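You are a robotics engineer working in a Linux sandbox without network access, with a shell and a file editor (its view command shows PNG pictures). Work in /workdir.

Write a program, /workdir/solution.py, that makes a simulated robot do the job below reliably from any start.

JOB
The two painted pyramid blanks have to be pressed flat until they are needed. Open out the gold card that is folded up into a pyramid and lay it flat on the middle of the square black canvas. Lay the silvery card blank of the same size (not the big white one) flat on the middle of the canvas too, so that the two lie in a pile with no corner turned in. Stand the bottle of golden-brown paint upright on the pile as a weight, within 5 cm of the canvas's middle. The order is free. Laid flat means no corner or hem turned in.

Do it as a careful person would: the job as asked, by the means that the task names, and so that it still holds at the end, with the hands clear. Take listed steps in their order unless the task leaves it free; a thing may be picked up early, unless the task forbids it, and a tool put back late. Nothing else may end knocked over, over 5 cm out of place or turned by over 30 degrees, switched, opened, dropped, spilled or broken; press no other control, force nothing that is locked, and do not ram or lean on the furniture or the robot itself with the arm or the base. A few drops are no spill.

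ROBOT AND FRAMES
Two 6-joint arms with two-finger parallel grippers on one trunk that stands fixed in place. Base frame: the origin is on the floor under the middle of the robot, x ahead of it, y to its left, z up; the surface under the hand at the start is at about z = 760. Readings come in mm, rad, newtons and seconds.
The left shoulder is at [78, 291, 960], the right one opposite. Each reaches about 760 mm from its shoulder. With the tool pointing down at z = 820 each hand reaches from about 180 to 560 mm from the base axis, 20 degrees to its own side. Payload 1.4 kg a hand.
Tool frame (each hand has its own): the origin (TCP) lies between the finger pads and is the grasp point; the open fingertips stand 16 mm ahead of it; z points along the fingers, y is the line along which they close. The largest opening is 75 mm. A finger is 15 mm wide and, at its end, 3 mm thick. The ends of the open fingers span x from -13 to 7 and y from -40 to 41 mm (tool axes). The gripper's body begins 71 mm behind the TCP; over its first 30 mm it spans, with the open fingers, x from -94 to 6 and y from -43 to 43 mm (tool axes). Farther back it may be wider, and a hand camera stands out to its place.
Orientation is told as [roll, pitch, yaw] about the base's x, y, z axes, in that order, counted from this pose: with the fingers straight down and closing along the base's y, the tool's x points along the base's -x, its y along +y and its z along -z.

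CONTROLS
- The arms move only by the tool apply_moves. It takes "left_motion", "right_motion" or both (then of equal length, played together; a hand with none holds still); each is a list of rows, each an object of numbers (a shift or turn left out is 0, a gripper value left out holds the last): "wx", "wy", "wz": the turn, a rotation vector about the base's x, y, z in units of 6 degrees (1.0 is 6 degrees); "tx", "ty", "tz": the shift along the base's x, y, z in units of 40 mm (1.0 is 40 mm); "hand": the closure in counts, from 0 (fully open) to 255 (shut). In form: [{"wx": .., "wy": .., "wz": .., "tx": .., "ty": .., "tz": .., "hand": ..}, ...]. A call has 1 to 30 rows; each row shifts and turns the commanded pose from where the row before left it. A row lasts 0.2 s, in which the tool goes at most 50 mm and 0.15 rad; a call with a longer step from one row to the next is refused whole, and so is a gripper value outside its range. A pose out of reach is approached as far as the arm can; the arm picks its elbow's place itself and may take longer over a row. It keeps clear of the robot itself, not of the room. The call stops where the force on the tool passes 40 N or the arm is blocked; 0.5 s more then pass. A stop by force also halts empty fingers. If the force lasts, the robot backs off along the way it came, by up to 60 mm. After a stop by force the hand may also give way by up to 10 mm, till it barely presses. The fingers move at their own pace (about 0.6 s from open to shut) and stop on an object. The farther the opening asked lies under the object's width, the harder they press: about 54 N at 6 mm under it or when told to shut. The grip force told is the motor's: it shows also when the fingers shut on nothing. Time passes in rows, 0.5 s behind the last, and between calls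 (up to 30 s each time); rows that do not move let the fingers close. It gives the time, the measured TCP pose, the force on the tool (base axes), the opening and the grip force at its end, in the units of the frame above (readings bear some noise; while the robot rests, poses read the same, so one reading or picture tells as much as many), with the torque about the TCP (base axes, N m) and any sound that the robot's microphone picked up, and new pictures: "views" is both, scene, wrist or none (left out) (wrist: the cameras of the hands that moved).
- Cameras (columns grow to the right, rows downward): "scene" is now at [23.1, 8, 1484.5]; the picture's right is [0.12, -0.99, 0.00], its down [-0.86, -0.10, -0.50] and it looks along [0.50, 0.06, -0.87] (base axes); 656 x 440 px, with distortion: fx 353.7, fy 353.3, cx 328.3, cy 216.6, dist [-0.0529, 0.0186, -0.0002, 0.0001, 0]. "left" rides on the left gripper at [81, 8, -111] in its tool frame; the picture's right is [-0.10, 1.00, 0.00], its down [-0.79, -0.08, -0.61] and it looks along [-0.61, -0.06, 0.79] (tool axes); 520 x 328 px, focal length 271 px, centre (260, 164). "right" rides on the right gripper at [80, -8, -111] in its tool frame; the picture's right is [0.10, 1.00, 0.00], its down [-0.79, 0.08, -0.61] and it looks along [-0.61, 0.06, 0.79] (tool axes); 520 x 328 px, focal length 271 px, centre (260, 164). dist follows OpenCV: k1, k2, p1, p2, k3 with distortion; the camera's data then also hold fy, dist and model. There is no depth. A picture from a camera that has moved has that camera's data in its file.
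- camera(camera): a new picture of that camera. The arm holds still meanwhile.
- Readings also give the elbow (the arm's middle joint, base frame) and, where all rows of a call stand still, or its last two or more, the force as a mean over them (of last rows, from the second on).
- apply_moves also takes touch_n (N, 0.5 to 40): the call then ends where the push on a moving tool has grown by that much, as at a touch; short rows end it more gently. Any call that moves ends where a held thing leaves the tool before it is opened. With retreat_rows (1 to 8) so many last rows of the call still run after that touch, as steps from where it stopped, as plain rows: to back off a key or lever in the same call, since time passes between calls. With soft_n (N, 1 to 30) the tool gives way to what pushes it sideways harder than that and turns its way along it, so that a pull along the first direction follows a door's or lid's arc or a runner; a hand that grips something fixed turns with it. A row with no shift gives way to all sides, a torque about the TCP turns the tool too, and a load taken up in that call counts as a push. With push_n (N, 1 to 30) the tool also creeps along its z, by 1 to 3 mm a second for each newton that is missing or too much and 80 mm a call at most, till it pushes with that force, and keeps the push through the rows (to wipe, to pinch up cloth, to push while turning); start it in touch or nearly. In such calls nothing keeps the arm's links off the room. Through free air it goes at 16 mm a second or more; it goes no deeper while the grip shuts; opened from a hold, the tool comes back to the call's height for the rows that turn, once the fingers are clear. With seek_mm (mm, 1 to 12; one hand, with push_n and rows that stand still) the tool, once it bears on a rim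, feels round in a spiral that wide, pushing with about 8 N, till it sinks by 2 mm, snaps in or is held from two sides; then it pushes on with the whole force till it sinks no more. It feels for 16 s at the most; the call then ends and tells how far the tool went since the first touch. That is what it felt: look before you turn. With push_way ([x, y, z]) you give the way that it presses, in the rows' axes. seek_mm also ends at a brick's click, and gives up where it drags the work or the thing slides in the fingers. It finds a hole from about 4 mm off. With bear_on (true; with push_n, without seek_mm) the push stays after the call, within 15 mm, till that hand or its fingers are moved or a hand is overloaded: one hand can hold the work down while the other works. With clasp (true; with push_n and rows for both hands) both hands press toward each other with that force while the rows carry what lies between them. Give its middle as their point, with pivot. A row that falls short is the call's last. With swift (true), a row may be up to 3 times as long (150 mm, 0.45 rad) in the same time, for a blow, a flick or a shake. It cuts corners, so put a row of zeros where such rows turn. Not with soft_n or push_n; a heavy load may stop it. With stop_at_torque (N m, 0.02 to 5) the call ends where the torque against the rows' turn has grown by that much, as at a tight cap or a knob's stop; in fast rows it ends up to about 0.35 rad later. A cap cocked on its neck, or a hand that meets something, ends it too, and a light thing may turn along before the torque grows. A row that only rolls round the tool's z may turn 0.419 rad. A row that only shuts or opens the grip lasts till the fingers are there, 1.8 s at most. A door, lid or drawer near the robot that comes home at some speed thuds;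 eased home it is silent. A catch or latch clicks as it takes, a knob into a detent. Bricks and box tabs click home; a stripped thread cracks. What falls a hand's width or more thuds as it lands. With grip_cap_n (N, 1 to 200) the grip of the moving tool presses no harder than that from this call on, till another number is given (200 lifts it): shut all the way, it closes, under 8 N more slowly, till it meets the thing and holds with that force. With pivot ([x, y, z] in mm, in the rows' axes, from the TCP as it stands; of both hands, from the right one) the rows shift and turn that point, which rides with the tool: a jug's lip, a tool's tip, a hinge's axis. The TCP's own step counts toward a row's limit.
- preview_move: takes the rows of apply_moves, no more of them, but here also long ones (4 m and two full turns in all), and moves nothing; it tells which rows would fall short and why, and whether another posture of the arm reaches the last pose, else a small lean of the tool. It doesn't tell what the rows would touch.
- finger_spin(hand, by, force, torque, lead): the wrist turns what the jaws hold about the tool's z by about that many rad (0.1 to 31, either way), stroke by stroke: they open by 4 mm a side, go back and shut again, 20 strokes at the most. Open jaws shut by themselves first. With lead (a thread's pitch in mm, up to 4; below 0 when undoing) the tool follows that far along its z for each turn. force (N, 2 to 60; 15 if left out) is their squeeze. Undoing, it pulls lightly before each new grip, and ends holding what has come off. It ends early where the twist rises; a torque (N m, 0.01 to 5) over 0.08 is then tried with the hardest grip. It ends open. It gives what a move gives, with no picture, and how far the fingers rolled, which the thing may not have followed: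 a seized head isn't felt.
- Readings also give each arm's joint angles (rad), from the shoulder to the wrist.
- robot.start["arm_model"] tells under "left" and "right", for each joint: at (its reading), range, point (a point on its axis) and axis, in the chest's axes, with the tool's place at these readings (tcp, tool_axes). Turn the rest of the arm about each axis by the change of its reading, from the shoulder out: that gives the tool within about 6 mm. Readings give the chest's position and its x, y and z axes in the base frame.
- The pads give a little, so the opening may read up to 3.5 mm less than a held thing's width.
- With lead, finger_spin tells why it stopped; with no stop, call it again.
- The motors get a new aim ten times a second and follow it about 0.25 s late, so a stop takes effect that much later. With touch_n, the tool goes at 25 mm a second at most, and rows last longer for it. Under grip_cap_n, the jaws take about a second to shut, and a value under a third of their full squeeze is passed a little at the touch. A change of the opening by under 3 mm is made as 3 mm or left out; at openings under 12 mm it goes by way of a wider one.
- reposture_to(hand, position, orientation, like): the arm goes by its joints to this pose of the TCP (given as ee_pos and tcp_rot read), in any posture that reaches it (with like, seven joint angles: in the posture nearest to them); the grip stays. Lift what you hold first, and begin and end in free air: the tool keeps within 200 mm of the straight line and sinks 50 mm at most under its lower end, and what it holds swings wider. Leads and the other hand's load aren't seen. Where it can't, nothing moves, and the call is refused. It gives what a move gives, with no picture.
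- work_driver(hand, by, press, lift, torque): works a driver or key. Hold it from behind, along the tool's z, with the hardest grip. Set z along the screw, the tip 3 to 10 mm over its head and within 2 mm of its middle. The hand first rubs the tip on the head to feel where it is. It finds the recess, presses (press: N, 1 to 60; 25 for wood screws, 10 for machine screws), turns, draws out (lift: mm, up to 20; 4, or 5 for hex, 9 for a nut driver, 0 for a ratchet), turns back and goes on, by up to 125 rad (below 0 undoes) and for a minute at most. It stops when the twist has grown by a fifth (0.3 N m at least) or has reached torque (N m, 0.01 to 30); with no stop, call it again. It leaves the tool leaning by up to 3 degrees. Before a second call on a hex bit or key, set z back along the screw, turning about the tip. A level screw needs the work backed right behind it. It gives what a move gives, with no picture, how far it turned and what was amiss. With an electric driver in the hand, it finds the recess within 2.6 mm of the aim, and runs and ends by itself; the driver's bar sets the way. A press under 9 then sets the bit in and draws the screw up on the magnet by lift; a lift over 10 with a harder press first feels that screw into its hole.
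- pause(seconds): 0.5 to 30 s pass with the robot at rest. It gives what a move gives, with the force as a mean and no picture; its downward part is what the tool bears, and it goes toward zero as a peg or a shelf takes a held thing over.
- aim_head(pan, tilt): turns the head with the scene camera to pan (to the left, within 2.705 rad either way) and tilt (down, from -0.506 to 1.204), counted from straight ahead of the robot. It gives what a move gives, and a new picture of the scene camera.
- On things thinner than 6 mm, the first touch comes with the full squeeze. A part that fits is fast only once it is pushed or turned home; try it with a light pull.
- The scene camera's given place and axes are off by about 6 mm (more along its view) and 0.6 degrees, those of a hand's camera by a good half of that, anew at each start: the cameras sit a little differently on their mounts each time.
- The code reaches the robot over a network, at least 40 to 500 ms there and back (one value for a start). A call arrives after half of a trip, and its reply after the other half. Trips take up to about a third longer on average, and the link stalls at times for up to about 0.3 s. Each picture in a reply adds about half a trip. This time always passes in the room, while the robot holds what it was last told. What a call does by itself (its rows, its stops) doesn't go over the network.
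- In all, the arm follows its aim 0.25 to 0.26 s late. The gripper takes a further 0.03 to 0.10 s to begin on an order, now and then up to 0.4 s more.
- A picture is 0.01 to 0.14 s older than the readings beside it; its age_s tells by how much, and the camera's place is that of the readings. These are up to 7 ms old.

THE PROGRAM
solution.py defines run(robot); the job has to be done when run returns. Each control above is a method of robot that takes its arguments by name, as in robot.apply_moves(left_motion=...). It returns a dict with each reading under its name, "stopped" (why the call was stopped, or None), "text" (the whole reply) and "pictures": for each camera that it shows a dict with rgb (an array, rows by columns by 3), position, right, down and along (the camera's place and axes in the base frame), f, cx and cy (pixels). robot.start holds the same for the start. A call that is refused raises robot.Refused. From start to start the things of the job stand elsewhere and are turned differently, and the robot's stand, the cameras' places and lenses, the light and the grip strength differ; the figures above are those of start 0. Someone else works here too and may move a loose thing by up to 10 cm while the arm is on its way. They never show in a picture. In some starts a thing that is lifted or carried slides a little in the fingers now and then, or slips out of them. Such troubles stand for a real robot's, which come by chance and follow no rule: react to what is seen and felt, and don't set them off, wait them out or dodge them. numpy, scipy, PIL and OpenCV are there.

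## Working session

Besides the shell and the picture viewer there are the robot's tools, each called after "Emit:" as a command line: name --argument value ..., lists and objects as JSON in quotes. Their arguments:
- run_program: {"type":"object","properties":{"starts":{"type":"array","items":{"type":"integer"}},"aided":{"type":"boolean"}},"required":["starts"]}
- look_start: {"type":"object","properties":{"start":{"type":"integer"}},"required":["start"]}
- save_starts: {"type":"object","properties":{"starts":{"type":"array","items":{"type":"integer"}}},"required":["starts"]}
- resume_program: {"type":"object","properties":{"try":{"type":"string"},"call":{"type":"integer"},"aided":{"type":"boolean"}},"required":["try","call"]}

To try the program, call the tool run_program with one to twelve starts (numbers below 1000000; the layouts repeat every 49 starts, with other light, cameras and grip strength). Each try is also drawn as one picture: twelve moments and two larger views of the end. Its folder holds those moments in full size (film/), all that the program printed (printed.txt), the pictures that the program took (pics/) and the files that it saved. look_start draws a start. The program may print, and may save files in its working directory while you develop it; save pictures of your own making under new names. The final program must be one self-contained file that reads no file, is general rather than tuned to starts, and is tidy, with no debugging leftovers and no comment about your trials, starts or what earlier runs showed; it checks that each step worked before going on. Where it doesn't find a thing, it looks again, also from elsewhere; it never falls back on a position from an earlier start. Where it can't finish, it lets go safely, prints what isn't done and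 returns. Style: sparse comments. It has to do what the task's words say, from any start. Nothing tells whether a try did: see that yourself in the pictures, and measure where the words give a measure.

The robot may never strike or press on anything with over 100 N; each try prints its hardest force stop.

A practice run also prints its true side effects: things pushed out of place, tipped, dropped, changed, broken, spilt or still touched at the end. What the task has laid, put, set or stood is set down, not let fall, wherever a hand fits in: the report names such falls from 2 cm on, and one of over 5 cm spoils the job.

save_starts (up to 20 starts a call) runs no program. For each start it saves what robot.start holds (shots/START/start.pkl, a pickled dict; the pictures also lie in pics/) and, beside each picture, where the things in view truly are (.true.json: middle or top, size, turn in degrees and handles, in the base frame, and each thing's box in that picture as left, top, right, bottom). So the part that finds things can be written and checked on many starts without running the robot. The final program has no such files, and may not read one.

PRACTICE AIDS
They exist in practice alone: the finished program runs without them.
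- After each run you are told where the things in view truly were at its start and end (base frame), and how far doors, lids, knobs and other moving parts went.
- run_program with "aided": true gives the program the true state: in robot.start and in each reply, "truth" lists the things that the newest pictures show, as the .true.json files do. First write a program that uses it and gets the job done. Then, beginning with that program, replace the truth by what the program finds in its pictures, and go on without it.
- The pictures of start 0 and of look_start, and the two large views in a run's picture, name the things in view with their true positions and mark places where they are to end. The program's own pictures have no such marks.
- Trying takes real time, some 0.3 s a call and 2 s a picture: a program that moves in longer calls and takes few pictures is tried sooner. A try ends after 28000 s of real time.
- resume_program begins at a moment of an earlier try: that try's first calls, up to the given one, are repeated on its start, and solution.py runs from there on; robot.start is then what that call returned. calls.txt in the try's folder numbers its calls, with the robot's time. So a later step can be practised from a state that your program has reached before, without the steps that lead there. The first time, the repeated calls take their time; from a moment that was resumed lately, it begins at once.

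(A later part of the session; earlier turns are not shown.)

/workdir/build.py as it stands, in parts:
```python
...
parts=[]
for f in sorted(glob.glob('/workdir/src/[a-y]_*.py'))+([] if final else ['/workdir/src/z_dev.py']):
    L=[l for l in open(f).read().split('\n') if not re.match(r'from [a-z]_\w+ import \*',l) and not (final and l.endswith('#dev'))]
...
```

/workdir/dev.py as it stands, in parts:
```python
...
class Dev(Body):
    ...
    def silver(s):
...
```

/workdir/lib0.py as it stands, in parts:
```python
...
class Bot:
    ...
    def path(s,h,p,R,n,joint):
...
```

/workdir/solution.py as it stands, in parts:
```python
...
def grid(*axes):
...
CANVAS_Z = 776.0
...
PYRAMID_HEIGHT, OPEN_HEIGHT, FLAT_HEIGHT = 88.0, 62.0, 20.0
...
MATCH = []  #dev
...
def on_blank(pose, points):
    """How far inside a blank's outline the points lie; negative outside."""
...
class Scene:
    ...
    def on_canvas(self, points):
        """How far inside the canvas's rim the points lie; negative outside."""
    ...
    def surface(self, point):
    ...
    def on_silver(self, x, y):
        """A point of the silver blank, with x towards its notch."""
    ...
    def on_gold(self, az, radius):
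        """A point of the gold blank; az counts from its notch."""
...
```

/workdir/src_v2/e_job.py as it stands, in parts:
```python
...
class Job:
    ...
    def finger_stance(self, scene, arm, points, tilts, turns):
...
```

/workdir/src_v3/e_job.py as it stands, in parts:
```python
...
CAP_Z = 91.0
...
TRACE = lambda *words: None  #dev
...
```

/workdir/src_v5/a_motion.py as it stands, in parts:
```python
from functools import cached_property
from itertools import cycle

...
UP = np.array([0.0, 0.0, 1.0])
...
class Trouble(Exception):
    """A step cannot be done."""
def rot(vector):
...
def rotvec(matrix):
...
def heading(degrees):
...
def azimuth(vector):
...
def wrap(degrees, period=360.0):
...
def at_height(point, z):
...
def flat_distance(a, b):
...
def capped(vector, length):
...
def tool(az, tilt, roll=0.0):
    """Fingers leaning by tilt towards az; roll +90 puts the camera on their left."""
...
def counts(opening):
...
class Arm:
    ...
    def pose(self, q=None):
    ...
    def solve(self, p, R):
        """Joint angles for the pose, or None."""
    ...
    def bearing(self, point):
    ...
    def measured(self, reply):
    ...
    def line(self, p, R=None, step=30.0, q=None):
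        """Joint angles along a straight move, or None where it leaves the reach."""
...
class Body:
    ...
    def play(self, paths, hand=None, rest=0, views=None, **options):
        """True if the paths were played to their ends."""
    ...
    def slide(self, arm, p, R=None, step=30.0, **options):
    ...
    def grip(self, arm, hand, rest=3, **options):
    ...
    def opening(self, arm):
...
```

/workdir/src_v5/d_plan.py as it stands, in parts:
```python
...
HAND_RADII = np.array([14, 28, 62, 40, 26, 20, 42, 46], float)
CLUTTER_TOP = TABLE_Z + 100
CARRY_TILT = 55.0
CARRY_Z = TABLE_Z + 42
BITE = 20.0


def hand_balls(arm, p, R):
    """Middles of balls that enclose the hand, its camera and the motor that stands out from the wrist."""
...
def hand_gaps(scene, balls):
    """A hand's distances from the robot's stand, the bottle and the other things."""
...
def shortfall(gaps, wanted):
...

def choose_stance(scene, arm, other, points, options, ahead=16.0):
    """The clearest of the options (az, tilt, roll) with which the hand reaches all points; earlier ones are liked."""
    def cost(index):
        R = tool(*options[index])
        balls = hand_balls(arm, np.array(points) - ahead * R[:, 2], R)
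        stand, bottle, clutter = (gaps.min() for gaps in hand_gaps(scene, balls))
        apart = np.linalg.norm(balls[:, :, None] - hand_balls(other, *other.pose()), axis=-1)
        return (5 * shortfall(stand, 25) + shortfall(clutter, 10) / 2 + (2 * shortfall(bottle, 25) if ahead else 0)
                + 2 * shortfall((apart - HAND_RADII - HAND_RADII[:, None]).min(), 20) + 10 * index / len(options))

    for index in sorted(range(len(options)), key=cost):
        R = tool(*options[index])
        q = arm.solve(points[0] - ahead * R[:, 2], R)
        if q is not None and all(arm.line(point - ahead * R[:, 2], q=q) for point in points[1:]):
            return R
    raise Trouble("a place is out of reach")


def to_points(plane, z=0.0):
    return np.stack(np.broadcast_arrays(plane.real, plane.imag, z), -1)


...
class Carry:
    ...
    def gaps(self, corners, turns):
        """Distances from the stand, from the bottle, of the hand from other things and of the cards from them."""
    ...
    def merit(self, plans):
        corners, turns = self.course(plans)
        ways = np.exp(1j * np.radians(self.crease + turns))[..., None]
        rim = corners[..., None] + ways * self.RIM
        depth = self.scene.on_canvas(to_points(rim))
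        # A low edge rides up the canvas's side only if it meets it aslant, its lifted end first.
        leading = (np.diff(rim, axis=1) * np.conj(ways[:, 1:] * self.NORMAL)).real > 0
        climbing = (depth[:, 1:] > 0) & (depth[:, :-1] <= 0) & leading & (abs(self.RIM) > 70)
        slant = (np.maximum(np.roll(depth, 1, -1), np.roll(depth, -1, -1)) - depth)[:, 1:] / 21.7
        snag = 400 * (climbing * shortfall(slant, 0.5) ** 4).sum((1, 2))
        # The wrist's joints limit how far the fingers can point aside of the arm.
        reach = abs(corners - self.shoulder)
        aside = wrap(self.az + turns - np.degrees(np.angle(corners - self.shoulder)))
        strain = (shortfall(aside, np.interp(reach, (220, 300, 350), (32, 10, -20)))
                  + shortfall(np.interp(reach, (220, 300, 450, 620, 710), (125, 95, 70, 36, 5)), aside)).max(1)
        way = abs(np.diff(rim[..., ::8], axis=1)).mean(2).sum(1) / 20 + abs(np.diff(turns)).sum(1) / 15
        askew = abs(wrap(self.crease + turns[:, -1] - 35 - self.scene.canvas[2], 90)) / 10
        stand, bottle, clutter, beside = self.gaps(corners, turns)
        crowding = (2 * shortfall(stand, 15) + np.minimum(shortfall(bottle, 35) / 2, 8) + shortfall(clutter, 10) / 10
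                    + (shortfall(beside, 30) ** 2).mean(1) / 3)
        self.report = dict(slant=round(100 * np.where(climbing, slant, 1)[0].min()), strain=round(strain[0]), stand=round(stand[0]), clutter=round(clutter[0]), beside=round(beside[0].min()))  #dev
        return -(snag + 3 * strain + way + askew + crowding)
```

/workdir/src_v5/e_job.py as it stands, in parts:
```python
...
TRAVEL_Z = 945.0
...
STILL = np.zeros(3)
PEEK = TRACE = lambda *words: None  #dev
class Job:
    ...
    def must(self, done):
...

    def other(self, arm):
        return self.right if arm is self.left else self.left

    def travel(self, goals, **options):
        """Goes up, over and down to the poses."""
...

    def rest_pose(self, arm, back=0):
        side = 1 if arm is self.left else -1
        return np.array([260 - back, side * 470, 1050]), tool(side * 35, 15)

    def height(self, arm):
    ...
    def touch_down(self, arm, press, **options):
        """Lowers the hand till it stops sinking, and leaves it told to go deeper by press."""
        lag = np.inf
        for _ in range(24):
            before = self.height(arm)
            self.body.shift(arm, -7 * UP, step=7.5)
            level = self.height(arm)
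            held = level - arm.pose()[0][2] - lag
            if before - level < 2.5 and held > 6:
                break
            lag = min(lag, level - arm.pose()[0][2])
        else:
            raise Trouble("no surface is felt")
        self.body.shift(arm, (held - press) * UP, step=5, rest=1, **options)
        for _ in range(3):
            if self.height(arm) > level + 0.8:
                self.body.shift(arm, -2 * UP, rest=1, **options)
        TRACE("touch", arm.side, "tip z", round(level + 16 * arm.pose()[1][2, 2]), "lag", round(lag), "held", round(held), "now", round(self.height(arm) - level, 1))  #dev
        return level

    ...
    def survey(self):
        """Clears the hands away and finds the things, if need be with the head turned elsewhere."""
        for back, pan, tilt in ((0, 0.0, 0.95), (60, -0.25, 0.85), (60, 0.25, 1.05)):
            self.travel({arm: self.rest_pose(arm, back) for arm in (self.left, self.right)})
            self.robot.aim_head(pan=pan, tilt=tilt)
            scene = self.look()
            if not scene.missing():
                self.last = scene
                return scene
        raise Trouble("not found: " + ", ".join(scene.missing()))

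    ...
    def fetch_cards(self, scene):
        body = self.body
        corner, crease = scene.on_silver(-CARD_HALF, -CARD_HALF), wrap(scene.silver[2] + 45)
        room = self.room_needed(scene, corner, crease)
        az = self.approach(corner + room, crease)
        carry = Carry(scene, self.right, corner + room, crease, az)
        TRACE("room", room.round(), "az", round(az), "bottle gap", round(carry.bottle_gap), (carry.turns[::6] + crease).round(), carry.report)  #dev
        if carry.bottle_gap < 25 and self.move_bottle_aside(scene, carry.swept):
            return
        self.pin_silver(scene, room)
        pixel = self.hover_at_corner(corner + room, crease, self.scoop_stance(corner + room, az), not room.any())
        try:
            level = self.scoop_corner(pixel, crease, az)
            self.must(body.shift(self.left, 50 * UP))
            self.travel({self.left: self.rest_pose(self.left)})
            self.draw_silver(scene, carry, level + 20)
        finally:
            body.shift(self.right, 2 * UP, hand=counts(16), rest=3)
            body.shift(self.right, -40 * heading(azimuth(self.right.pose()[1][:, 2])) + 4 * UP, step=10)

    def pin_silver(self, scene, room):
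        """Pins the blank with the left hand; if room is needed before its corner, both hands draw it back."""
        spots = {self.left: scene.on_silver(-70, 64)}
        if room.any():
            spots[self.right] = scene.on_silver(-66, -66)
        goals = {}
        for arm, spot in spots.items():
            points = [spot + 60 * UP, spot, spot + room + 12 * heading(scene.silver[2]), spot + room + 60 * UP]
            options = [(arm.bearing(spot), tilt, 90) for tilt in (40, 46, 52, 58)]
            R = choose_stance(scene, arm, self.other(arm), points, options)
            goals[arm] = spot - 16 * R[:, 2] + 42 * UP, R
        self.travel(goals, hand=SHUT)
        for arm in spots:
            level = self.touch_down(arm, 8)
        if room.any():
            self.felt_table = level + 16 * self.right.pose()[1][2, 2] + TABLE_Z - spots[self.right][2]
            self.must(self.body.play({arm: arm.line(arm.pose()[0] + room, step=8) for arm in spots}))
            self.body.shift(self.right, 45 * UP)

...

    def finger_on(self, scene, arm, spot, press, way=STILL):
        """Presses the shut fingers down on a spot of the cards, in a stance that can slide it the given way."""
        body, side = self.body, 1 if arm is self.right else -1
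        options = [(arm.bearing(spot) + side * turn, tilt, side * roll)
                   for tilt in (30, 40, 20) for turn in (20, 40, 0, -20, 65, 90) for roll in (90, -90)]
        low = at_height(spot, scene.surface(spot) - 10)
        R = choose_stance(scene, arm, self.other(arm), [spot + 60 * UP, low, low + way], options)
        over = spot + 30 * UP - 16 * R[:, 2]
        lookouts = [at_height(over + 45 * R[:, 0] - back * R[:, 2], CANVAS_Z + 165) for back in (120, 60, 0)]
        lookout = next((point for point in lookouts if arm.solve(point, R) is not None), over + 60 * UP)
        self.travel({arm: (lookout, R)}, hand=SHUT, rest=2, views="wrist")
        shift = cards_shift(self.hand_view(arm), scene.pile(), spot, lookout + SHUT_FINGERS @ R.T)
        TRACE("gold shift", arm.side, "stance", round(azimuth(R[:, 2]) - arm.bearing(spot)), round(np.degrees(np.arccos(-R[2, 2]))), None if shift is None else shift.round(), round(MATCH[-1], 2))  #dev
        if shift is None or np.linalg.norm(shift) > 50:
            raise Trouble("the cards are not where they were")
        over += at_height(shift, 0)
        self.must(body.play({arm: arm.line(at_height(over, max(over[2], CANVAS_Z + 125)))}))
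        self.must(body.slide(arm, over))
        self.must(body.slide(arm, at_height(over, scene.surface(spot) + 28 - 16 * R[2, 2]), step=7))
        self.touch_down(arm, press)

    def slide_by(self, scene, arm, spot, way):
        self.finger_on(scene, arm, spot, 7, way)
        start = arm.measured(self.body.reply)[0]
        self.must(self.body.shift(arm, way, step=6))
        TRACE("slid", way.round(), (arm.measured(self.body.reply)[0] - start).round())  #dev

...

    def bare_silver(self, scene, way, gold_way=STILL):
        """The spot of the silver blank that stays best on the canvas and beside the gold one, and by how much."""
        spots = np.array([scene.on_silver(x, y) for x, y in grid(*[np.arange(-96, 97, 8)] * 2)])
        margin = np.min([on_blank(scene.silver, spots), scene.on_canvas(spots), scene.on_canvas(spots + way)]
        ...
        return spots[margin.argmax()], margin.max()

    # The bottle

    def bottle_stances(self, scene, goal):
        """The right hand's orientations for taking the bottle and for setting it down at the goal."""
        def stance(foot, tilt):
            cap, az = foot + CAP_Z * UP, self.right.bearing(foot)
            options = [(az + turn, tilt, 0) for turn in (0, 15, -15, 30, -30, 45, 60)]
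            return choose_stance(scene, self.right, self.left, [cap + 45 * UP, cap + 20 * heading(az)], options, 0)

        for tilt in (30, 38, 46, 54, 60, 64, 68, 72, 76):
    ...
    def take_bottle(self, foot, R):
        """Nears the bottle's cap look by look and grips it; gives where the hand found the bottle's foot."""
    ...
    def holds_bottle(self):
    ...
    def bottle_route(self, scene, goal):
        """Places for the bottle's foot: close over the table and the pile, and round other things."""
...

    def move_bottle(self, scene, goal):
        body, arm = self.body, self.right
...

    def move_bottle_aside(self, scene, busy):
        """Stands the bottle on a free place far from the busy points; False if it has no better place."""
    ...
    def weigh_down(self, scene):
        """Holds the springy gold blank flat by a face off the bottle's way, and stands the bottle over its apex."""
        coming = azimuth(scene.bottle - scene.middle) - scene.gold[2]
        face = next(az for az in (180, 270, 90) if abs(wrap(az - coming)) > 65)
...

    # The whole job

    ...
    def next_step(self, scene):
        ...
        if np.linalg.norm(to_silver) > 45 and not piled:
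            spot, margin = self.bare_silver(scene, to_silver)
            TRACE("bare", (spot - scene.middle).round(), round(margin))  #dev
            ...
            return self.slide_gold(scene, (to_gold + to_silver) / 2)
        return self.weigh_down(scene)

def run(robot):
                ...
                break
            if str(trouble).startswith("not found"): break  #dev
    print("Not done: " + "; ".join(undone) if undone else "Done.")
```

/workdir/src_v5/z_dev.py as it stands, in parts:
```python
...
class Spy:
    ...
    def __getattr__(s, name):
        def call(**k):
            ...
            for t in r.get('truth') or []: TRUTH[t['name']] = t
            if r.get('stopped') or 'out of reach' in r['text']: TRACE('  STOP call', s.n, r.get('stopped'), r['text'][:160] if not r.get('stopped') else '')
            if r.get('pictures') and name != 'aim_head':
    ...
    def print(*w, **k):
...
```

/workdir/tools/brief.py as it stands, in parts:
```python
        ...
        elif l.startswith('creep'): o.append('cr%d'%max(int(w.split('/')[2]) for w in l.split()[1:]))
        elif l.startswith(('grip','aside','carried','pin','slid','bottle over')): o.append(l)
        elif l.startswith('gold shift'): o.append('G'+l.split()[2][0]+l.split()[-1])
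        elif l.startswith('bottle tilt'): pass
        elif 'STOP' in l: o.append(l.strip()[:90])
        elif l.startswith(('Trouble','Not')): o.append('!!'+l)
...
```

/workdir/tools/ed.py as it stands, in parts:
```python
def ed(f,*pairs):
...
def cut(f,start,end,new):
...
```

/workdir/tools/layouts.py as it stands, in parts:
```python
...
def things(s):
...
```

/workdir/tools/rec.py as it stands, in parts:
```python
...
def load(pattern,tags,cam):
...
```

```bash
cd /workdir && cat tools/tplan.py; cat tools/treach.py | head -40
```

```text
import sys,time,pickle;sys.path[:0]=['/workdir/tools','/workdir/src']
from tfind import *
from d_plan import *
from layouts import things
ims=[]
for s in map(int,sys.argv[1:]) if len(sys.argv)>1 else range(49):
    T=things(s);st=pickle.load(open(f'/workdir/shots/{s}/start.pkl','rb'));arm=Arm(st,'right')
    sc=Scene.__new__(Scene);sc.canvas=tcanvas(T);sc.silver=tsilver(T);sc.gold=tgold(T);sc.gold[3]=88
    sc.bottle=tbottle(T) if 'gold paint bottle' in T else np.array([700,-250,760.])
    m=np.ones((220,320),np.uint8)
    W=at_height(sc.silver,0)+(np.array([[361,334,0],[656,286,0],[698,545,0],[425,594,0]])-[694,134,0])@rot_z(sc.silver[2]+15).T
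    cv2.fillConvexPoly(m,np.int32((W[:,1::-1]+[800,0])/5),0);sc.free_map=5*cv2.distanceTransform(m,2,5)
    c=sc.on_silver(-108,-108)
    for room in range(0,130,10):
        c2=c+room*heading(sc.silver[2]-10);az=arm.bearing(c2)
        if sc.on_canvas(c2-np.outer(np.arange(0,61,10),heading(az))).max()<-16:break
    t=time.time();P=Carry(sc,arm,c2,sc.silver[2]+45,az)
    print(s,'room',room,f'off {az-sc.silver[2]-45:.0f} bgap {P.bottle_gap:.0f}',(P.turns[::6]+P.crease).round().astype(int).tolist(),*P.report.values())
    im=np.full((380,400,3),255,np.uint8);px=lambda p:np.int32(np.c_[200-(p[:,1]-50)/2,380-(p[:,0]-150)/2])
    cv2.fillConvexPoly(im,px(canvas_shape(sc.canvas[None])[0,0]),(190,190,190));cv2.polylines(im,[px(W)],True,(0,160,0));cv2.circle(im,px(sc.bottle[None])[0],16,(0,100,200),-1)
    for i in range(0,31,6):
        cv2.polylines(im,[px(to_points(complex(*P.grips[i,:2])-20*np.exp(1j*np.radians(az+P.turns[i]))+np.exp(1j*np.radians(P.crease+P.turns[i]))*P.RIM))],True,(255-8*i,0,8*i))
    cv2.polylines(im,[px(P.grips)],False,(0,0,0),2);ims.append(im)
if len(ims)<20: mont(ims,'/workdir/view/a.png',4,0.9,sys.argv[1:])
print(time.time()-t)
import sys,time,pickle;sys.path[:0]=['/workdir/tools','/workdir/src']
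from tfind import *
from e_job import *
from layouts import things
class Rb: pass
o=[]
for s in range(49):
    T=things(s)
    if 'gold paint bottle' not in T: o.append((s,'?'));continue
    r=Rb();r.start=pickle.load(open(f'/workdir/shots/{s}/start.pkl','rb'));job=Job(r)
    sc=Scene.__new__(Scene);sc.canvas=tcanvas(T);sc.bottle=tbottle(T);sc.bottle+=15*heading(job.right.bearing(sc.bottle));sc.free_map=np.full((220,320),200,np.float32)
    job.left.q=job.left.solve(*job.rest_pose(job.left))
    try:
        a,b=job.bottle_stances(sc,at_height(sc.canvas,778));t=round(np.degrees(np.arccos(-a[2,2])))
        if t>46:o.append((s,t,round(azimuth(b[:,2])-job.right.bearing(at_height(sc.canvas,0)))))
    except Trouble: o.append((s,'FAIL'))
print(o)
```

```bash
cd /workdir && cat > /tmp/mv.py <<'E'
import sys,glob,re,pickle;sys.path[:0]=['/workdir/tools','/workdir/src']
import numpy as np
from layouts import things
n=0
for d in sorted(glob.glob('runs/0[23]*')):
    try: R=pickle.load(open(d+'/rec.pkl','rb'))
    except: continue
    s=int(d.split('start')[1]);T0=things(s%49);n+=1
    seen=set();touched=set()
    for tag,P,T,rep in R:
        for k,t in T.items():
            if k in T0 and 'centre' in t and k not in seen and k not in touched and 'cap' not in k:
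                dd=np.linalg.norm(np.array(t['centre'])-T0[k]['centre'])
                if dd>8: print(d[5:],tag,k,round(dd));seen.add(k)
        if tag=='hover_at_corner' or tag=='survey': touched|={'top silver blank','folded gold pyramid'} if tag!='survey' else set()
        if tag=='take_bottle' and rep['right_ee_pos'][2]<880: touched|={'gold paint bottle'}
print(n)
E
python /tmp/mv.py 2>&1 | grep -v "hover_at_corner \(top\|folded\)" | head -40
```

```text
021_start0 draw_silver folded gold pyramid 117
021_start0 draw_silver top silver blank 114
022_start0 draw_silver folded gold pyramid 366
022_start0 draw_silver top silver blank 345
022_start0 survey gold paint bottle 20
023_start50 scoop_corner folded gold pyramid 10
023_start50 scoop_corner top silver blank 36
023_start54 scoop_corner folded gold pyramid 74
023_start54 scoop_corner top silver blank 75
023_start66 scoop_corner folded gold pyramid 36
023_start66 scoop_corner top silver blank 37
023_start97 scoop_corner top silver blank 13
023_start97 survey folded gold pyramid 380
024_start60 scoop_corner top silver blank 9
024_start60 draw_silver folded gold pyramid 376
024_start66 scoop_corner folded gold pyramid 35
024_start66 scoop_corner top silver blank 36
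024_start80 draw_silver folded gold pyramid 278
024_start80 draw_silver top silver blank 352
024_start80 draw_silver big white pyramid blank 73
024_start80 survey black canvas panel 24
024_start87 scoop_corner folded gold pyramid 23
024_start87 scoop_corner top silver blank 25
024_start97 scoop_corner top silver blank 13
024_start97 draw_silver folded gold pyramid 335
026_start100 survey black canvas panel 22
027_start112 survey folded gold pyramid 16
027_start112 survey top silver blank 53
034_start135 draw_silver black canvas panel 103
035_start135 draw_silver black canvas panel 25
51
```

```bash
cd /workdir && python - <<'E'
import sys;sys.path.insert(0,'tools')
from ed import *
ed('d_plan.py','''        climbing = (depth[:, 1:] > 0) & (depth[:, :-1] <= 0) & leading & (abs(self.RIM) > 70)
        slant = (np.maximum(np.roll(depth, 1, -1), np.roll(depth, -1, -1)) - depth)[:, 1:] / 21.7
        snag = 400 * (climbing * shortfall(slant, 0.5) ** 4).sum((1, 2))
''','''        crossings = sum((depth[:, 1:] > doubt) & (depth[:, :-1] <= doubt) for doubt in (0, -12))
        climbing = crossings * (leading & (abs(self.RIM) > 35))
        slant = (np.maximum(np.roll(depth, 1, -1), np.roll(depth, -1, -1)) - depth)[:, 1:] / 21.7
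        snag = 200 * (climbing * shortfall(slant, 0.5) ** 4).sum((1, 2))
''')
E
python tools/tplan.py | awk '{printf "%s | ", $0; if (NR%2==0) print ""}' | sed 's/room //g; s/, /,/g'
```

```text
0 0 off 5 bgap 42 [30,18,27,52,74,89] 34 0 67 195 20 | 1 20 off 3 bgap 136 [30,18,19,36,49,68] 37 0 17 182 28 | 
2 10 off 8 bgap 78 [30,15,17,35,44,65] 32 0 15 185 24 | 3 10 off 0 bgap 145 [30,31,31,47,63,75] 41 0 15 198 26 | 
4 0 off 4 bgap 15 [30,17,21,39,70,97] 25 0 22 178 25 | 5 60 off 0 bgap 43 [31,20,20,30,44,58] 39 0 15 188 40 | 
6 0 off -3 bgap 31 [30,26,27,52,70,83] 40 0 15 188 25 | 7 0 off 4 bgap 147 [30,20,20,56,73,97] 40 0 16 202 20 | 
8 0 off 8 bgap 113 [30,30,31,53,67,83] 39 0 15 212 25 | 9 0 off 1 bgap 191 [30,38,46,55,64,73] 46 0 15 197 25 | 
10 0 off 5 bgap 167 [30,21,21,54,86,103] 36 0 70 206 25 | 11 0 off -29 bgap 37 [75,75,75,75,75,75] 57 0 101 139 24 | 
12 0 off 4 bgap -36 [30,22,23,60,81,104] 37 0 17 198 25 | 13 30 off 2 bgap 114 [30,20,20,38,50,66] 39 0 15 190 28 | 
14 30 off 3 bgap 190 [30,30,35,40,53,66] 43 0 15 207 30 | 15 30 off 3 bgap 144 [30,16,19,39,53,66] 32 0 16 171 31 | 
16 0 off 5 bgap 185 [30,27,27,48,60,73] 40 0 16 206 25 | 17 20 off 7 bgap -33 [30,17,19,31,53,64] 33 0 15 192 25 | 
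18 20 off -1 bgap 77 [30,34,35,47,61,73] 43 0 15 199 28 | 19 60 off 6 bgap 150 [31,26,34,52,61,69] 31 0 15 224 42 | 
20 50 off -1 bgap 43 [30,26,26,48,63,78] 40 0 15 206 37 | 21 0 off 8 bgap 166 [30,30,48,58,68,72] 33 0 15 208 20 | 
22 10 off 7 bgap -24 [30,34,42,51,66,87] 41 0 15 212 26 | 23 0 off 4 bgap -33 [30,14,11,14,49,100] 27 0 26 198 25 | 
24 0 off 4 bgap -58 [30,43,53,59,78,106] 39 0 81 203 25 | 25 40 off 6 bgap 91 [30,33,35,47,75,100] 43 0 142 218 37 | 
26 0 off 9 bgap 35 [30,33,35,52,68,91] 41 0 81 212 25 | 27 30 off 3 bgap 127 [30,22,22,39,51,66] 40 0 15 203 32 | 
28 0 off 5 bgap 64 [30,41,54,70,75,94] 61 0 93 204 20 | 29 20 off 7 bgap 110 [30,15,17,40,65,95] 26 0 107 181 28 | 
30 0 off -3 bgap 34 [30,25,31,53,71,92] 23 0 79 188 25 | 31 0 off 4 bgap -49 [30,13,14,18,69,104] 25 0 17 189 25 | 
32 0 off 5 bgap 73 [30,31,48,59,64,71] 43 0 15 206 25 | 33 20 off 2 bgap 2 [30,34,35,53,72,87] 40 0 15 204 28 | 
34 50 off 1 bgap 81 [30,18,18,30,44,63] 39 0 15 188 42 | 35 40 off 6 bgap 60 [30,32,33,44,57,67] 43 0 15 218 37 | 
36 0 off -3 bgap 188 [30,20,21,41,53,76] 37 0 16 180 25 | 37 0 off 5 bgap 125 [30,20,13,20,29,83] 28 0 65 133 16 | 
38 70 off -0 bgap -15 [30,37,43,57,71,86] 48 0 62 215 57 | 39 0 off 4 bgap 31 [30,23,23,58,91,117] 37 0 37 198 25 | 
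40 70 off -2 bgap -6 [30,40,45,61,73,84] 42 0 15 211 57 | 41 70 off -0 bgap 35 [30,39,49,61,71,82] 48 0 56 215 57 | 
42 40 off 2 bgap 41 [30,33,39,43,56,69] 44 0 15 211 37 | 43 20 off 2 bgap 46 [30,34,36,48,63,81] 43 0 15 204 28 | 
44 40 off 2 bgap 27 [30,21,22,38,49,64] 39 0 15 197 37 | 45 0 off 1 bgap 35 [30,28,37,49,66,93] 40 0 92 196 20 | 
46 50 off 1 bgap 69 [30,27,27,47,57,65] 39 0 15 212 43 | 47 10 off 3 bgap 54 [30,33,35,43,71,88] 40 0 15 204 26 | 
48 0 off -39 bgap 118 [75,84,90,96,105,110] 45 0 187 125 26 | 5.670746564865112 | 
```

```bash
cd /workdir && python - <<'E'
import sys;sys.path.insert(0,'tools')
from ed import *
ed('d_plan.py','''crossings * (leading & (abs(self.RIM) > 35))''','''crossings * leading * np.interp(abs(self.RIM), (35, 85), (0, 1))''',
'''np.where(climbing, slant, 1)''','''np.where(climbing > 0.5, slant, 1)''')
E
python tools/tplan.py 37 23 31 30 29 4 21 0
```

```text
37 room 0 off 5 bgap 128 [30, 23, 13, 19, 41, 80] 37 0 61 158 25
23 room 0 off 4 bgap -33 [30, 17, 21, 55, 89, 94] 19 0 40 183 25
31 room 0 off 4 bgap -59 [30, 17, 15, 18, 72, 96] 25 0 16 199 25
30 room 0 off -3 bgap 33 [30, 24, 32, 54, 73, 89] 26 0 67 188 25
29 room 20 off 7 bgap 212 [30, 16, 17, 41, 53, 65] 26 0 22 179 28
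4 room 0 off 4 bgap 15 [30, 18, 20, 59, 76, 94] 25 0 39 180 25
21 room 0 off 8 bgap 167 [30, 31, 42, 56, 64, 72] 44 0 16 208 20
0 room 0 off 5 bgap 38 [30, 20, 26, 52, 76, 90] 31 0 71 204 20
5.724949598312378
```

View /workdir/view/a.png

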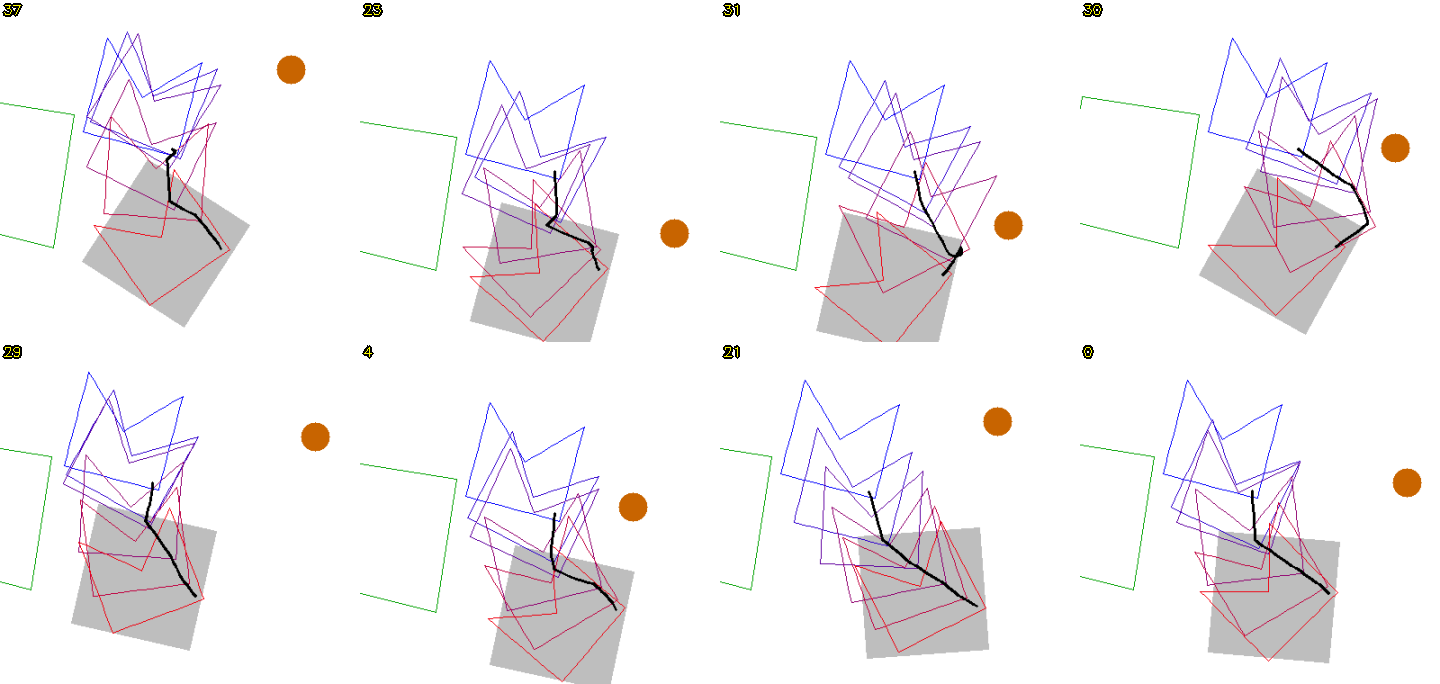

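```bash
cd /workdir && for d in runs/02[56]_* runs/03[24]_*; do s=${d##*start}; echo -n "L$((s%49)) $(grep -m1 '^room' $d/log.txt | sed 's/.*gap [-0-9]* //; s/, .strain.*//; s/\. */ /g; s/{.slant.://') | "; done; echo
```

```text
L11 [75 74 74 73 72 71 ]  55 | L23 [ 29 20 44 72 91 103 ]  18 | L31 [ 30 21 15 18 52 110 ]  26 | L2 [30 17 21 37 47 65 ]  29 | L4 [ 30 29 42 65 88 103 ]  40 | L6 [30 30 28 28 61 98 ]  37 | L7 [ 30 24 23 63 76 102 ]  36 | L8 [30 30 30 53 73 85 ]  40 | L12 [ 30 29 24 69 97 111 ]  35 | L14 [30 35 45 57 64 69 ]  44 | L19 [30 32 41 52 61 67 ]  54 | L2 [30 16 21 43 49 65 ]  31 | L3 [31 31 32 45 62 74 ]  44 | L5 [30 21 32 47 52 60 ]  38 | L12 [ 30 30 24 72 94 108 ]  35 | L14 [30 34 43 52 65 69 ]  49 | L19 [30 37 47 57 63 67 ]  58 | L0 [30 31 53 62 87 91 ]  43 | L1 [30 18 27 46 58 69 ]  36 | L10 [ 31 33 35 55 84 108 ]  43 | L13 [31 21 21 38 44 63 ]  37 | L16 [30 27 27 45 60 72 ]  39 | L17 [31 18 22 44 53 63 ]  34 | L18 [31 40 49 57 65 73 ]  53 | L20 [30 27 27 50 62 76 ]  39 | L21 [31 32 36 48 61 73 ]  42 | L22 [31 35 42 50 66 87 ]  42 | L27 [30 24 35 47 58 66 ]  37 | L37 [30 35 48 61 74 91 ]  46 | 
```

```bash
cd /workdir && python - <<'E'
import sys;sys.path.insert(0,'tools')
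from ed import *
ed('d_plan.py','CLUTTER_TOP =','BOTTLE_BALLS = np.array([[0, 0, 30, 36], [0, 0, 78, 26]], float)\nCLUTTER_TOP =')
cut('d_plan.py','def choose_stance','def to_points','''def hand_obstacle(arm, p, R):
    """Balls (x, y, z, radius) round a hand at one or several places."""
    balls = hand_balls(arm, p, R).reshape(-1, 3)
    return np.c_[balls, np.resize(HAND_RADII, len(balls))]


def bottle_obstacle(feet):
    return (np.insert(feet.reshape(-1, 1, 3), 3, 0, 2) + BOTTLE_BALLS).reshape(-1, 4)


def choose_stance(scene, arm, stances, *obstacles):
    """The clearest and best liked of the stances in which the hand reaches all its places."""
    others = np.concatenate(obstacles)

    def cost(stance):
        balls = hand_balls(arm, stance.places, stance.R)
        stand, _, clutter = (gaps.min() for gaps in hand_gaps(scene, balls))
        apart = (np.linalg.norm(balls[:, :, None] - others[:, :3], axis=-1) - others[:, 3]).min((0, 2)) - HAND_RADII
        return stance.dislike + 5 * shortfall(stand, 25) + shortfall(clutter, 10) / 2 + (shortfall(apart, 40) ** 2).sum() / 20

    for stance in sorted(stances, key=cost):
        q = arm.solve(stance.places[0], stance.R)
        if q is not None and all(arm.line(place, q=q) for place in stance.places[1:]):
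            COST[:] = [cost(stance), stance.dislike]  #dev
            return stance
    raise Trouble("a place is out of reach")


''')
ed('d_plan.py','BITE = 20.0\n','BITE = 20.0\nStance = namedtuple("Stance", "spot R places dislike")\nCOST = []  #dev\n')
ed('a_motion.py','from functools','from collections import namedtuple\nfrom functools')
ed('e_job.py','''            points = [spot + 60 * UP, spot, spot + room + 12 * heading(scene.silver[2]), spot + room + 60 * UP]
            options = [(arm.bearing(spot), tilt, 90) for tilt in (40, 46, 52, 58)]
            R = choose_stance(scene, arm, self.other(arm), points, options)
''','''            tips = spot + np.array([60 * UP, STILL, room + 12 * heading(scene.silver[2]), room + 60 * UP])
            tools = [tool(arm.bearing(spot), tilt, 90) for tilt in (40, 46, 52, 58)]
            stances = [Stance(spot, R, tips - 16 * R[:, 2], 2 * rank) for rank, R in enumerate(tools)]
            R = choose_stance(scene, arm, stances, bottle_obstacle(scene.bottle)).R
''')
cut('e_job.py','    def finger_on','        over = spot + 30','''    def finger_stance(self, scene, arm, spots, merits, way=STILL, *obstacles):
        """A good spot of the cards for the shut fingers, and a stance in which they can slide it the given way."""
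        side, stances = 1 if arm is self.right else -1, []
        leans = list(product((30, 40, 20), (20, 40, 0, -20, 65, 90), (90, -90)))
        for index in best_apart(spots, merits):
            spot = spots[index]
            low = at_height(spot, scene.surface(spot) - 10)
            for rank, (tilt, turn, roll) in enumerate(leans):
                R = tool(arm.bearing(spot) + side * turn, tilt, side * roll)
                places = np.array([spot + 60 * UP, low, low + way]) - 16 * R[:, 2]
                stances.append(Stance(spot, R, places, merits.max() - merits[index] + 10 * rank / len(leans)))
        return choose_stance(scene, arm, stances, bottle_obstacle(scene.bottle), self.other_hand(arm), *obstacles)

    def finger_on(self, scene, arm, stance, press):
        """Presses the shut fingers down on the cards, after a look at them from near by."""
        body, spot, R = self.body, stance.spot, stance.R
''')
ed('e_job.py','''round(MATCH[-1], 2))  #dev
        if shift is None or np.linalg.norm(shift) > 50''','''"spot", (spot - scene.middle)[:2].round(), "cost", np.round(COST), round(MATCH[-1], 2))  #dev
        if shift is None or np.linalg.norm(shift) > 50''')
ed('a_motion.py','import cycle','import cycle, product')
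ed('d_plan.py','def choose_stance','''def best_apart(spots, merits):
    """Indices of a few of the best spots that lie well apart."""
    chosen = []
    for index in np.argsort(-merits):
        if merits[index] > merits.max() - 40 and all(flat_distance(spots[index], spots[i]) > 22 for i in chosen):
            chosen.append(index)
    return chosen[:6]


def choose_stance''')
cut('e_job.py','    def slide_by','    # The bottle','''    def slide_by(self, scene, arm, spots, merits, way):
        self.finger_on(scene, arm, self.finger_stance(scene, arm, spots, merits, way), 7)
        start = arm.measured(self.body.reply)[0]  #dev
        self.must(self.body.shift(arm, way, step=6))
        TRACE("slid", way.round(), (arm.measured(self.body.reply)[0] - start).round())  #dev

    def open_gold(self, scene):
        """A press on its middle face, just behind the apex, spreads the pyramid."""
        stance = self.finger_stance(scene, self.left, scene.on_gold(180, 18)[None], np.zeros(1))
        self.finger_on(scene, self.left, stance, 8)

    def gold_spots(self, scene, way, alone):
        """Spots for sliding the gold blank, alone or with the silver one, and their merits."""
        spots = np.array([scene.on_gold(az, radius) for az in range(60, 301, 15) for radius in range(30, 101, 10)])
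        over_silver = on_blank(scene.silver, spots)
        if alone:
            along = np.array([on_blank(scene.silver, spots + share * way) for share in np.linspace(0, 1, 5)])
            over_silver = np.maximum(-along.max(0), np.minimum(along.min(0), 20))
        margin = np.min([over_silver, on_blank(scene.gold, spots), scene.on_canvas(spots), scene.on_canvas(spots + way)], 0)
        return spots, 3 * np.minimum(margin, 25) - np.linalg.norm(spots - scene.on_gold(180, 40), axis=1) / 2

    def bare_silver(self, scene, way, gold_way=STILL):
        """Spots of the silver blank, and by how much each stays on the canvas and beside the gold blank."""
        spots = np.array([scene.on_silver(x, y) for x, y in grid(*[np.arange(-96, 97, 8)] * 2)])
        margins = [on_blank(scene.silver, spots), scene.on_canvas(spots), scene.on_canvas(spots + way)]
        margins += [-on_blank(scene.gold, spots - share * gold_way) for share in (0, 0.5, 1)]
        return spots, np.min(margins, 0)

    def slide_gold_alone(self, scene, way, pins, margins):
        """The right hand pins the silver blank while the left one slides the gold one over it."""
        spots, merits = self.gold_spots(scene, way, True)
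        coming = self.finger_stance(scene, self.left, spots, merits, way)
        pin = self.finger_stance(scene, self.right, pins, 4 * margins, STILL, hand_obstacle(self.left, coming.places, coming.R))
        self.finger_on(scene, self.right, pin, 9)
        self.slide_by(scene, self.left, spots, merits, way)

''')
ed('e_job.py','''    def other(self, arm):
        return self.right if arm is self.left else self.left
''','''    def other_hand(self, arm):
        other = self.right if arm is self.left else self.left
        return hand_obstacle(other, *other.pose())
''',
'''    def rest_pose(self, arm, back=0):''','''    def withdraw(self, *arms, back=0):
        """Takes the hands to their rests; where they are in each other's way, they first edge apart."""
        for _ in range(5):
            try:
                return self.travel({arm: self.rest_pose(arm, back) for arm in arms})
            except Trouble:
                for arm in arms:
                    ways = hand_balls(arm, *arm.pose())[:, None] - self.other_hand(arm)[:, :3]
                    away = min(ways.reshape(-1, 3), key=np.linalg.norm)
                    self.body.play({arm: arm.line(arm.pose()[0] + at_height(capped(away, 35), 12)) or [arm.q]})
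        raise Trouble("a hand cannot be withdrawn")

    def rest_pose(self, arm, back):''',
'''            self.travel({arm: self.rest_pose(arm, back) for arm in (self.left, self.right)})
''','''            self.withdraw(self.left, self.right, back=back)
''',
'''            self.travel({self.left: self.rest_pose(self.left)})
''','''            self.withdraw(self.left)
''',
'''            self.body.shift(arm, -7 * UP, step=7.5)
''','''            if not self.body.shift(arm, -7 * UP, step=7.5) and not self.body.reply["stopped"]:
                raise Trouble("the hand cannot sink")
''',
'''            options = [(az + turn, tilt, 0) for turn in (0, 15, -15, 30, -30, 45, 60)]
            return choose_stance(scene, self.right, self.left, [cap + 45 * UP, cap + 20 * heading(az)], options, 0)
''','''            places = np.array([cap + 45 * UP, cap + 20 * heading(az)])
            stances = [Stance(foot, tool(az + turn, tilt), places, abs(turn) / 6) for turn in range(-30, 61, 15)]
            return choose_stance(scene, self.right, stances, self.other_hand(self.right)).R
''')
cut('e_job.py','    def move_bottle(self','    def move_bottle_aside','''    def carry_bottle(self, places, tools):
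        """Carries the bottle through the poses; if the left hand is in the way, that one gives way."""
        arm = self.right
        for _ in range(2):
            ahead, path = np.linalg.norm(places - arm.pose()[0], axis=1).argmin(), [arm.q]
            for place, R in zip(places[ahead:], tools[ahead:]):
                path += arm.line(place, R, 20, path[-1]) or []
            if self.body.play({arm: path}):
                return self.holds_bottle()
            if self.body.reply["stopped"] or not self.holds_bottle():
                break
            self.withdraw(self.left)
            places = places + 25 * UP
        return False

    def release_bottle(self):
        """Sets the bottle down if it is still held, and backs off it."""
        body, arm = self.body, self.right
        for _ in range(4):
            try:
                if self.holds_bottle():
                    self.touch_down(arm, 3)
                    body.grip(arm, counts(48))
                break
            except Trouble:
                self.withdraw(self.left)
                body.shift(arm, -12 * heading(arm.bearing(arm.pose()[0])))
        body.grip(arm, 0, rest=2)
        if self.height(arm) < TRAVEL_Z - 20:
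            body.shift(arm, -55 * arm.pose()[1][:, 2], step=12)

    def move_bottle(self, scene, goal):
        body, arm = self.body, self.right
        first, final = self.bottle_stances(scene, goal)
        feet = self.bottle_route(scene, goal)
        shares = np.linspace(0, 1, len(feet))[:, None]
        try:
            shift = at_height(self.take_bottle(scene.bottle, first) - scene.bottle, 0)
            places = feet + arm.measured(body.reply)[0] - scene.bottle - shares * shift / 2
            lifted = body.slide(arm, places[0], step=8, rest=1) and self.holds_bottle()
            sag = np.clip(arm.pose()[0][2] - self.height(arm), 0, 14)
            carried = lifted and self.carry_bottle(places + sag * UP, rot(shares * rotvec(final @ first.T)) @ first)
            TRACE("bottle over", body.opening(arm), "sag", round(sag), round(arm.pose()[0][2] - self.height(arm)), "true", PEEK(self))  #dev
            if not carried:
                raise Trouble("the bottle was not brought all the way")
        finally:
            self.release_bottle()

''')
cut('e_job.py','        coming = azimuth(scene.bottle','    # The whole job','''        goal = at_height((scene.gold[:2] + scene.middle[:2]) / 2, CANVAS_Z + 2)
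        feet, R = self.bottle_route(scene, goal)[-7::2], self.bottle_stances(scene, goal)[1]
        ways = np.array([180, 155, 205, 110, 250, 90, 270])
        spots = np.array([scene.on_gold(az, 72 / np.cos(np.radians(wrap(az, 90)))) for az in ways])
        merits = -abs(ways - 180) / 6 - 3 * shortfall(scene.on_canvas(spots), 20)
        stance = self.finger_stance(scene, self.left, spots, merits, STILL,
                                    bottle_obstacle(feet), hand_obstacle(self.right, feet + CAP_Z * UP, R))
        self.finger_on(scene, self.left, stance, 5)
        self.move_bottle(scene, goal)

''')
cut('e_job.py','            spot, margin = self.bare_silver(scene, to_silver)','        return self.weigh_down','''            spots, margins = self.bare_silver(scene, to_silver)
            if margins.max() > 18:
                return self.slide_by(scene, self.right, spots, 2 * margins, to_silver)
            return self.fetch_cards(scene)
        if scene.gold[3] > OPEN_HEIGHT:
            return self.open_gold(scene)
        apart, together = to_gold - to_silver, (to_gold + to_silver) / 2
        pins, margins = self.bare_silver(scene, STILL, apart)
        if np.linalg.norm(apart) > self.slack + 10 and margins.max() > 14:
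            TRACE("pin", (pins[margins.argmax()] - scene.middle).round(), round(margins.max()))  #dev
            self.slack = min(self.slack + 3, 32)
            return self.slide_gold_alone(scene, apart, pins, margins)
        if np.linalg.norm(together) > self.slack:
            self.slack = min(self.slack + 3, 32)
            return self.slide_by(scene, self.left, *self.gold_spots(scene, together, False), together)
''')
E
grep -n "self.other(\|rest_pose" src/e_job.py; python build.py; python -m pyflakes solution.py 2>&1 | head
```

```text
50:                return self.travel({arm: self.rest_pose(arm, back) for arm in arms})
58:    def rest_pose(self, arm, back):
python3.13: No module named pyflakes
```

Emit:
resume_program --try "034_start108" --call 56 --aided true

```text
start 108: the program ran to its end; ended at 256 s after 85 calls; force stops 0; side effects: none; picture: runs/037_start108/film.png
truly, at the start (base frame, mm): folded gold pyramid middle [726.0, 142.0, 792.0], its own corners [[603.0, 150.0, 767.0], [603.0, 141.0, 767.0], [789.0, 32.0, 762.0], [795.0, 248.0, 762.0]], 73% lying open; middle of the canvas top [312.0, -2.0, 775.0], turned -93.0 degrees; top silver blank middle [672.0, 139.0, 764.0], its own corners [[774.0, 1.0, 764.0], [828.0, 210.0, 761.0], [615.0, 264.0, 767.0], [558.0, 59.0, 766.0]], 100% lying open; gold paint bottle middle [762.0, -267.0, 807.0], turned -79.0 degrees; black canvas panel middle [312.0, -2.0, 768.0], turned -93.0 degrees; dial middle [290.0, -470.0, 808.0], turned to 0.0 degrees (shut 0.0, open 355.0); kitchen timer middle [290.0, -470.0, 777.0], turned 100.0 degrees; brush rinsing jar middle [450.0, -500.0, 807.0], turned 90.0 degrees; dish of gold paint middle [590.0, -380.0, 774.0], turned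 90.0 degrees
truly, at the end (base frame, mm): folded gold pyramid middle [305.0, -5.0, 778.0], its own corners [[147.0, -64.0, 780.0], [334.0, -171.0, 779.0], [441.0, 16.0, 782.0], [254.0, 123.0, 781.0]], 100% lying open; middle of the canvas top [312.0, -2.0, 775.0], turned -93.0 degrees; top silver blank middle [308.0, -14.0, 776.0], its own corners [[466.0, 51.0, 777.0], [276.0, 155.0, 777.0], [173.0, -39.0, 778.0], [358.0, -145.0, 779.0]], 100% lying open; gold paint bottle middle [295.0, -9.0, 824.0], turned -19.0 degrees; small spray bottle trigger middle [321.0, -649.0, 940.0], turned to -0.0 degrees (shut 0.0, open 20.0); dial middle [290.0, -470.0, 808.0], turned to 0.0 degrees (shut 0.0, open 355.0); small spray bottle middle [310.0, -620.0, 872.0], turned 110.0 degrees; kitchen timer middle [290.0, -470.0, 777.0], turned 100.0 degrees; brush rinsing jar middle [450.0, -500.0, 807.0], turned 90.0 degrees; big white pyramid blank middle [564.0, 436.0, 761.0], its own corners [[425.0, 594.0, 762.0], [361.0, 334.0, 761.0], [656.0, 286.0, 764.0], [698.0, 545.0, 765.0]], 100% lying open; sponge middle [550.0, -610.0, 775.0]; dish of gold paint middle [590.0, -380.0, 774.0], turned 90.0 degrees
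truly, parts that move: dial turns from 0 (shut) to 355 (open) degrees: 0 at the start, 0 to 0 on the way, 0 at the end; small spray bottle trigger turns from 0 (shut) to 20 (open) degrees: -0 at the start, -0 to -0 on the way, -0 at the end
Trouble: the bottle was not brought all the way
Done.
```

```bash
cd /workdir && cut -c1-200 runs/037_start108/log.txt
```

```text
[3] LOOK can [321.  -1.  -2.] sil [3, 8, 63, 0] gold [-19, 36, 259, 33] bot [463, -263, 760] [0.66 0.82 0.68 0.73 0.59]
    TRUE 
pin [-19. -70.   1.] 28
gold shift right stance 65 30 [-17.  -1.  -4.] spot [-19. -70.] cost [2. 2.] 0.62
touch right tip z 779 lag -1 held 11 now 0.4
gold shift left stance -20 30 [ -1. -13. -12.] spot [12. 98.] cost [0. 0.] 0.54
touch left tip z 780 lag 3 held 9 now 0.2
slid [ 12. -57.   0.] [ 14. -58.  -0.]
[28] LOOK can [320.  -0.  -2.] sil [5, 11, 63, 0] gold [-16, -13, 242, 27] bot [464, -264, 760] [0.7  0.82 0.72 0.75 0.55]
    TRUE can [312  -2] sil [ 6 15] c8 az 62 top 21 open 1.0 gold [-17 -13] c9 az -118 top 48 open 1.0 w [564 436] bot [ 450 -265] z 0.0 tilt 0
gold shift left stance -65 40 [-10.  -7.   8.] spot [-12.  66.] cost [10. 10.] 0.65
touch left tip z 783 lag 3 held 11 now 0.5
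mount [-1.1  1.6 -0.3]
bottle tilt 72 miss [12.  2. 73.] 0.75
bottle tilt 72 miss [-0. -2. 35.] 0.7
bottle tilt 72 miss [ 1. -2. 22.] 0.61
bottle tilt 72 miss [-3. -1.  4.] 0.6
bottle tilt 72 miss [ 0. -1. -1.] 0.6
cap 35.6
  STOP call 48 stopped in row 27 (right hand): the held thing left the tool; the commanded pose is now the measured one 
bottle over 0.0 sag 14 0 true z 0.0 tilt 0 at [ 234. -156.]
Trouble: the bottle was not brought all the way
[54] LOOK can [320.  -0.  -2.] sil [5, 10, 63, 0] gold [-17, -15, 242, 23] bot [242, -155, 760] [0.71 0.78 0.71 0.75 0.56]
    TRUE can [312  -2] sil [ 6 13] c9 az 62 top 21 open 1.0 gold [-18 -15] c8 az -118 top 43 open 1.0 w [564 436] bot [ 234 -156] z 0.0 tilt 0
gold shift left stance -40 40 [-13. -10.   5.] spot [16. 49.] cost [15.  4.] 0.55
touch left tip z 782 lag -4 held 10 now 0.4
bottle tilt 30 miss [18.  0. 77.] 0.77
bottle tilt 30 miss [-4. -0. 39.] 0.78
bottle tilt 30 miss [-2. -2. 25.] 0.78
bottle tilt 30 miss [ 2. -2. -0.] 0.78
cap 36.0
bottle over 36.0 sag 9 4 true z 41.0 tilt 1 at [-17.  -7.]
touch right tip z 852 lag -9 held 7 now 0.2
[85] LOOK can [320.  -0.  -2.] sil [8, 4, 63, 0] gold [-17, -21, 241, 0] bot [-17, -7, 778] [0.69 0.74 0.76 0.62 0.7  0.56]
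    TRUE can [312  -2] sil [8 8] c13 az 62 top 19 open 1.0 gold [-18 -22] c8 az -120 top 22 open 1.0 w [564 436] bot [-17  -7] z 17.0 tilt 0
Done.
```

```bash
cd /workdir && python - <<'E'
import sys;sys.path.insert(0,'tools')
from ed import *
ed('z_dev.py',"r['text'][:160] if not r.get('stopped') else ''","[l[:200] for l in r['text'].split(chr(10)) if 'out of reach' in l]")
ed('e_job.py','''            if str(trouble).startswith("not found"): break  #dev\n''','')
E
sed -i "s/o.append('G'+l.split()\[2\]\[0\]+l.split()\[-1\])/o.append('G'+l.split()[2][0]+l.split()[-1]+'c'+l.split('cost [')[1].split('.')[0].strip())/; s/'carried','pin','slid'/'carried','slid'/; s/l.strip()\[:90\]/l.strip()[:150]/" tools/brief.py; python build.py
```

```text
(no output)
```

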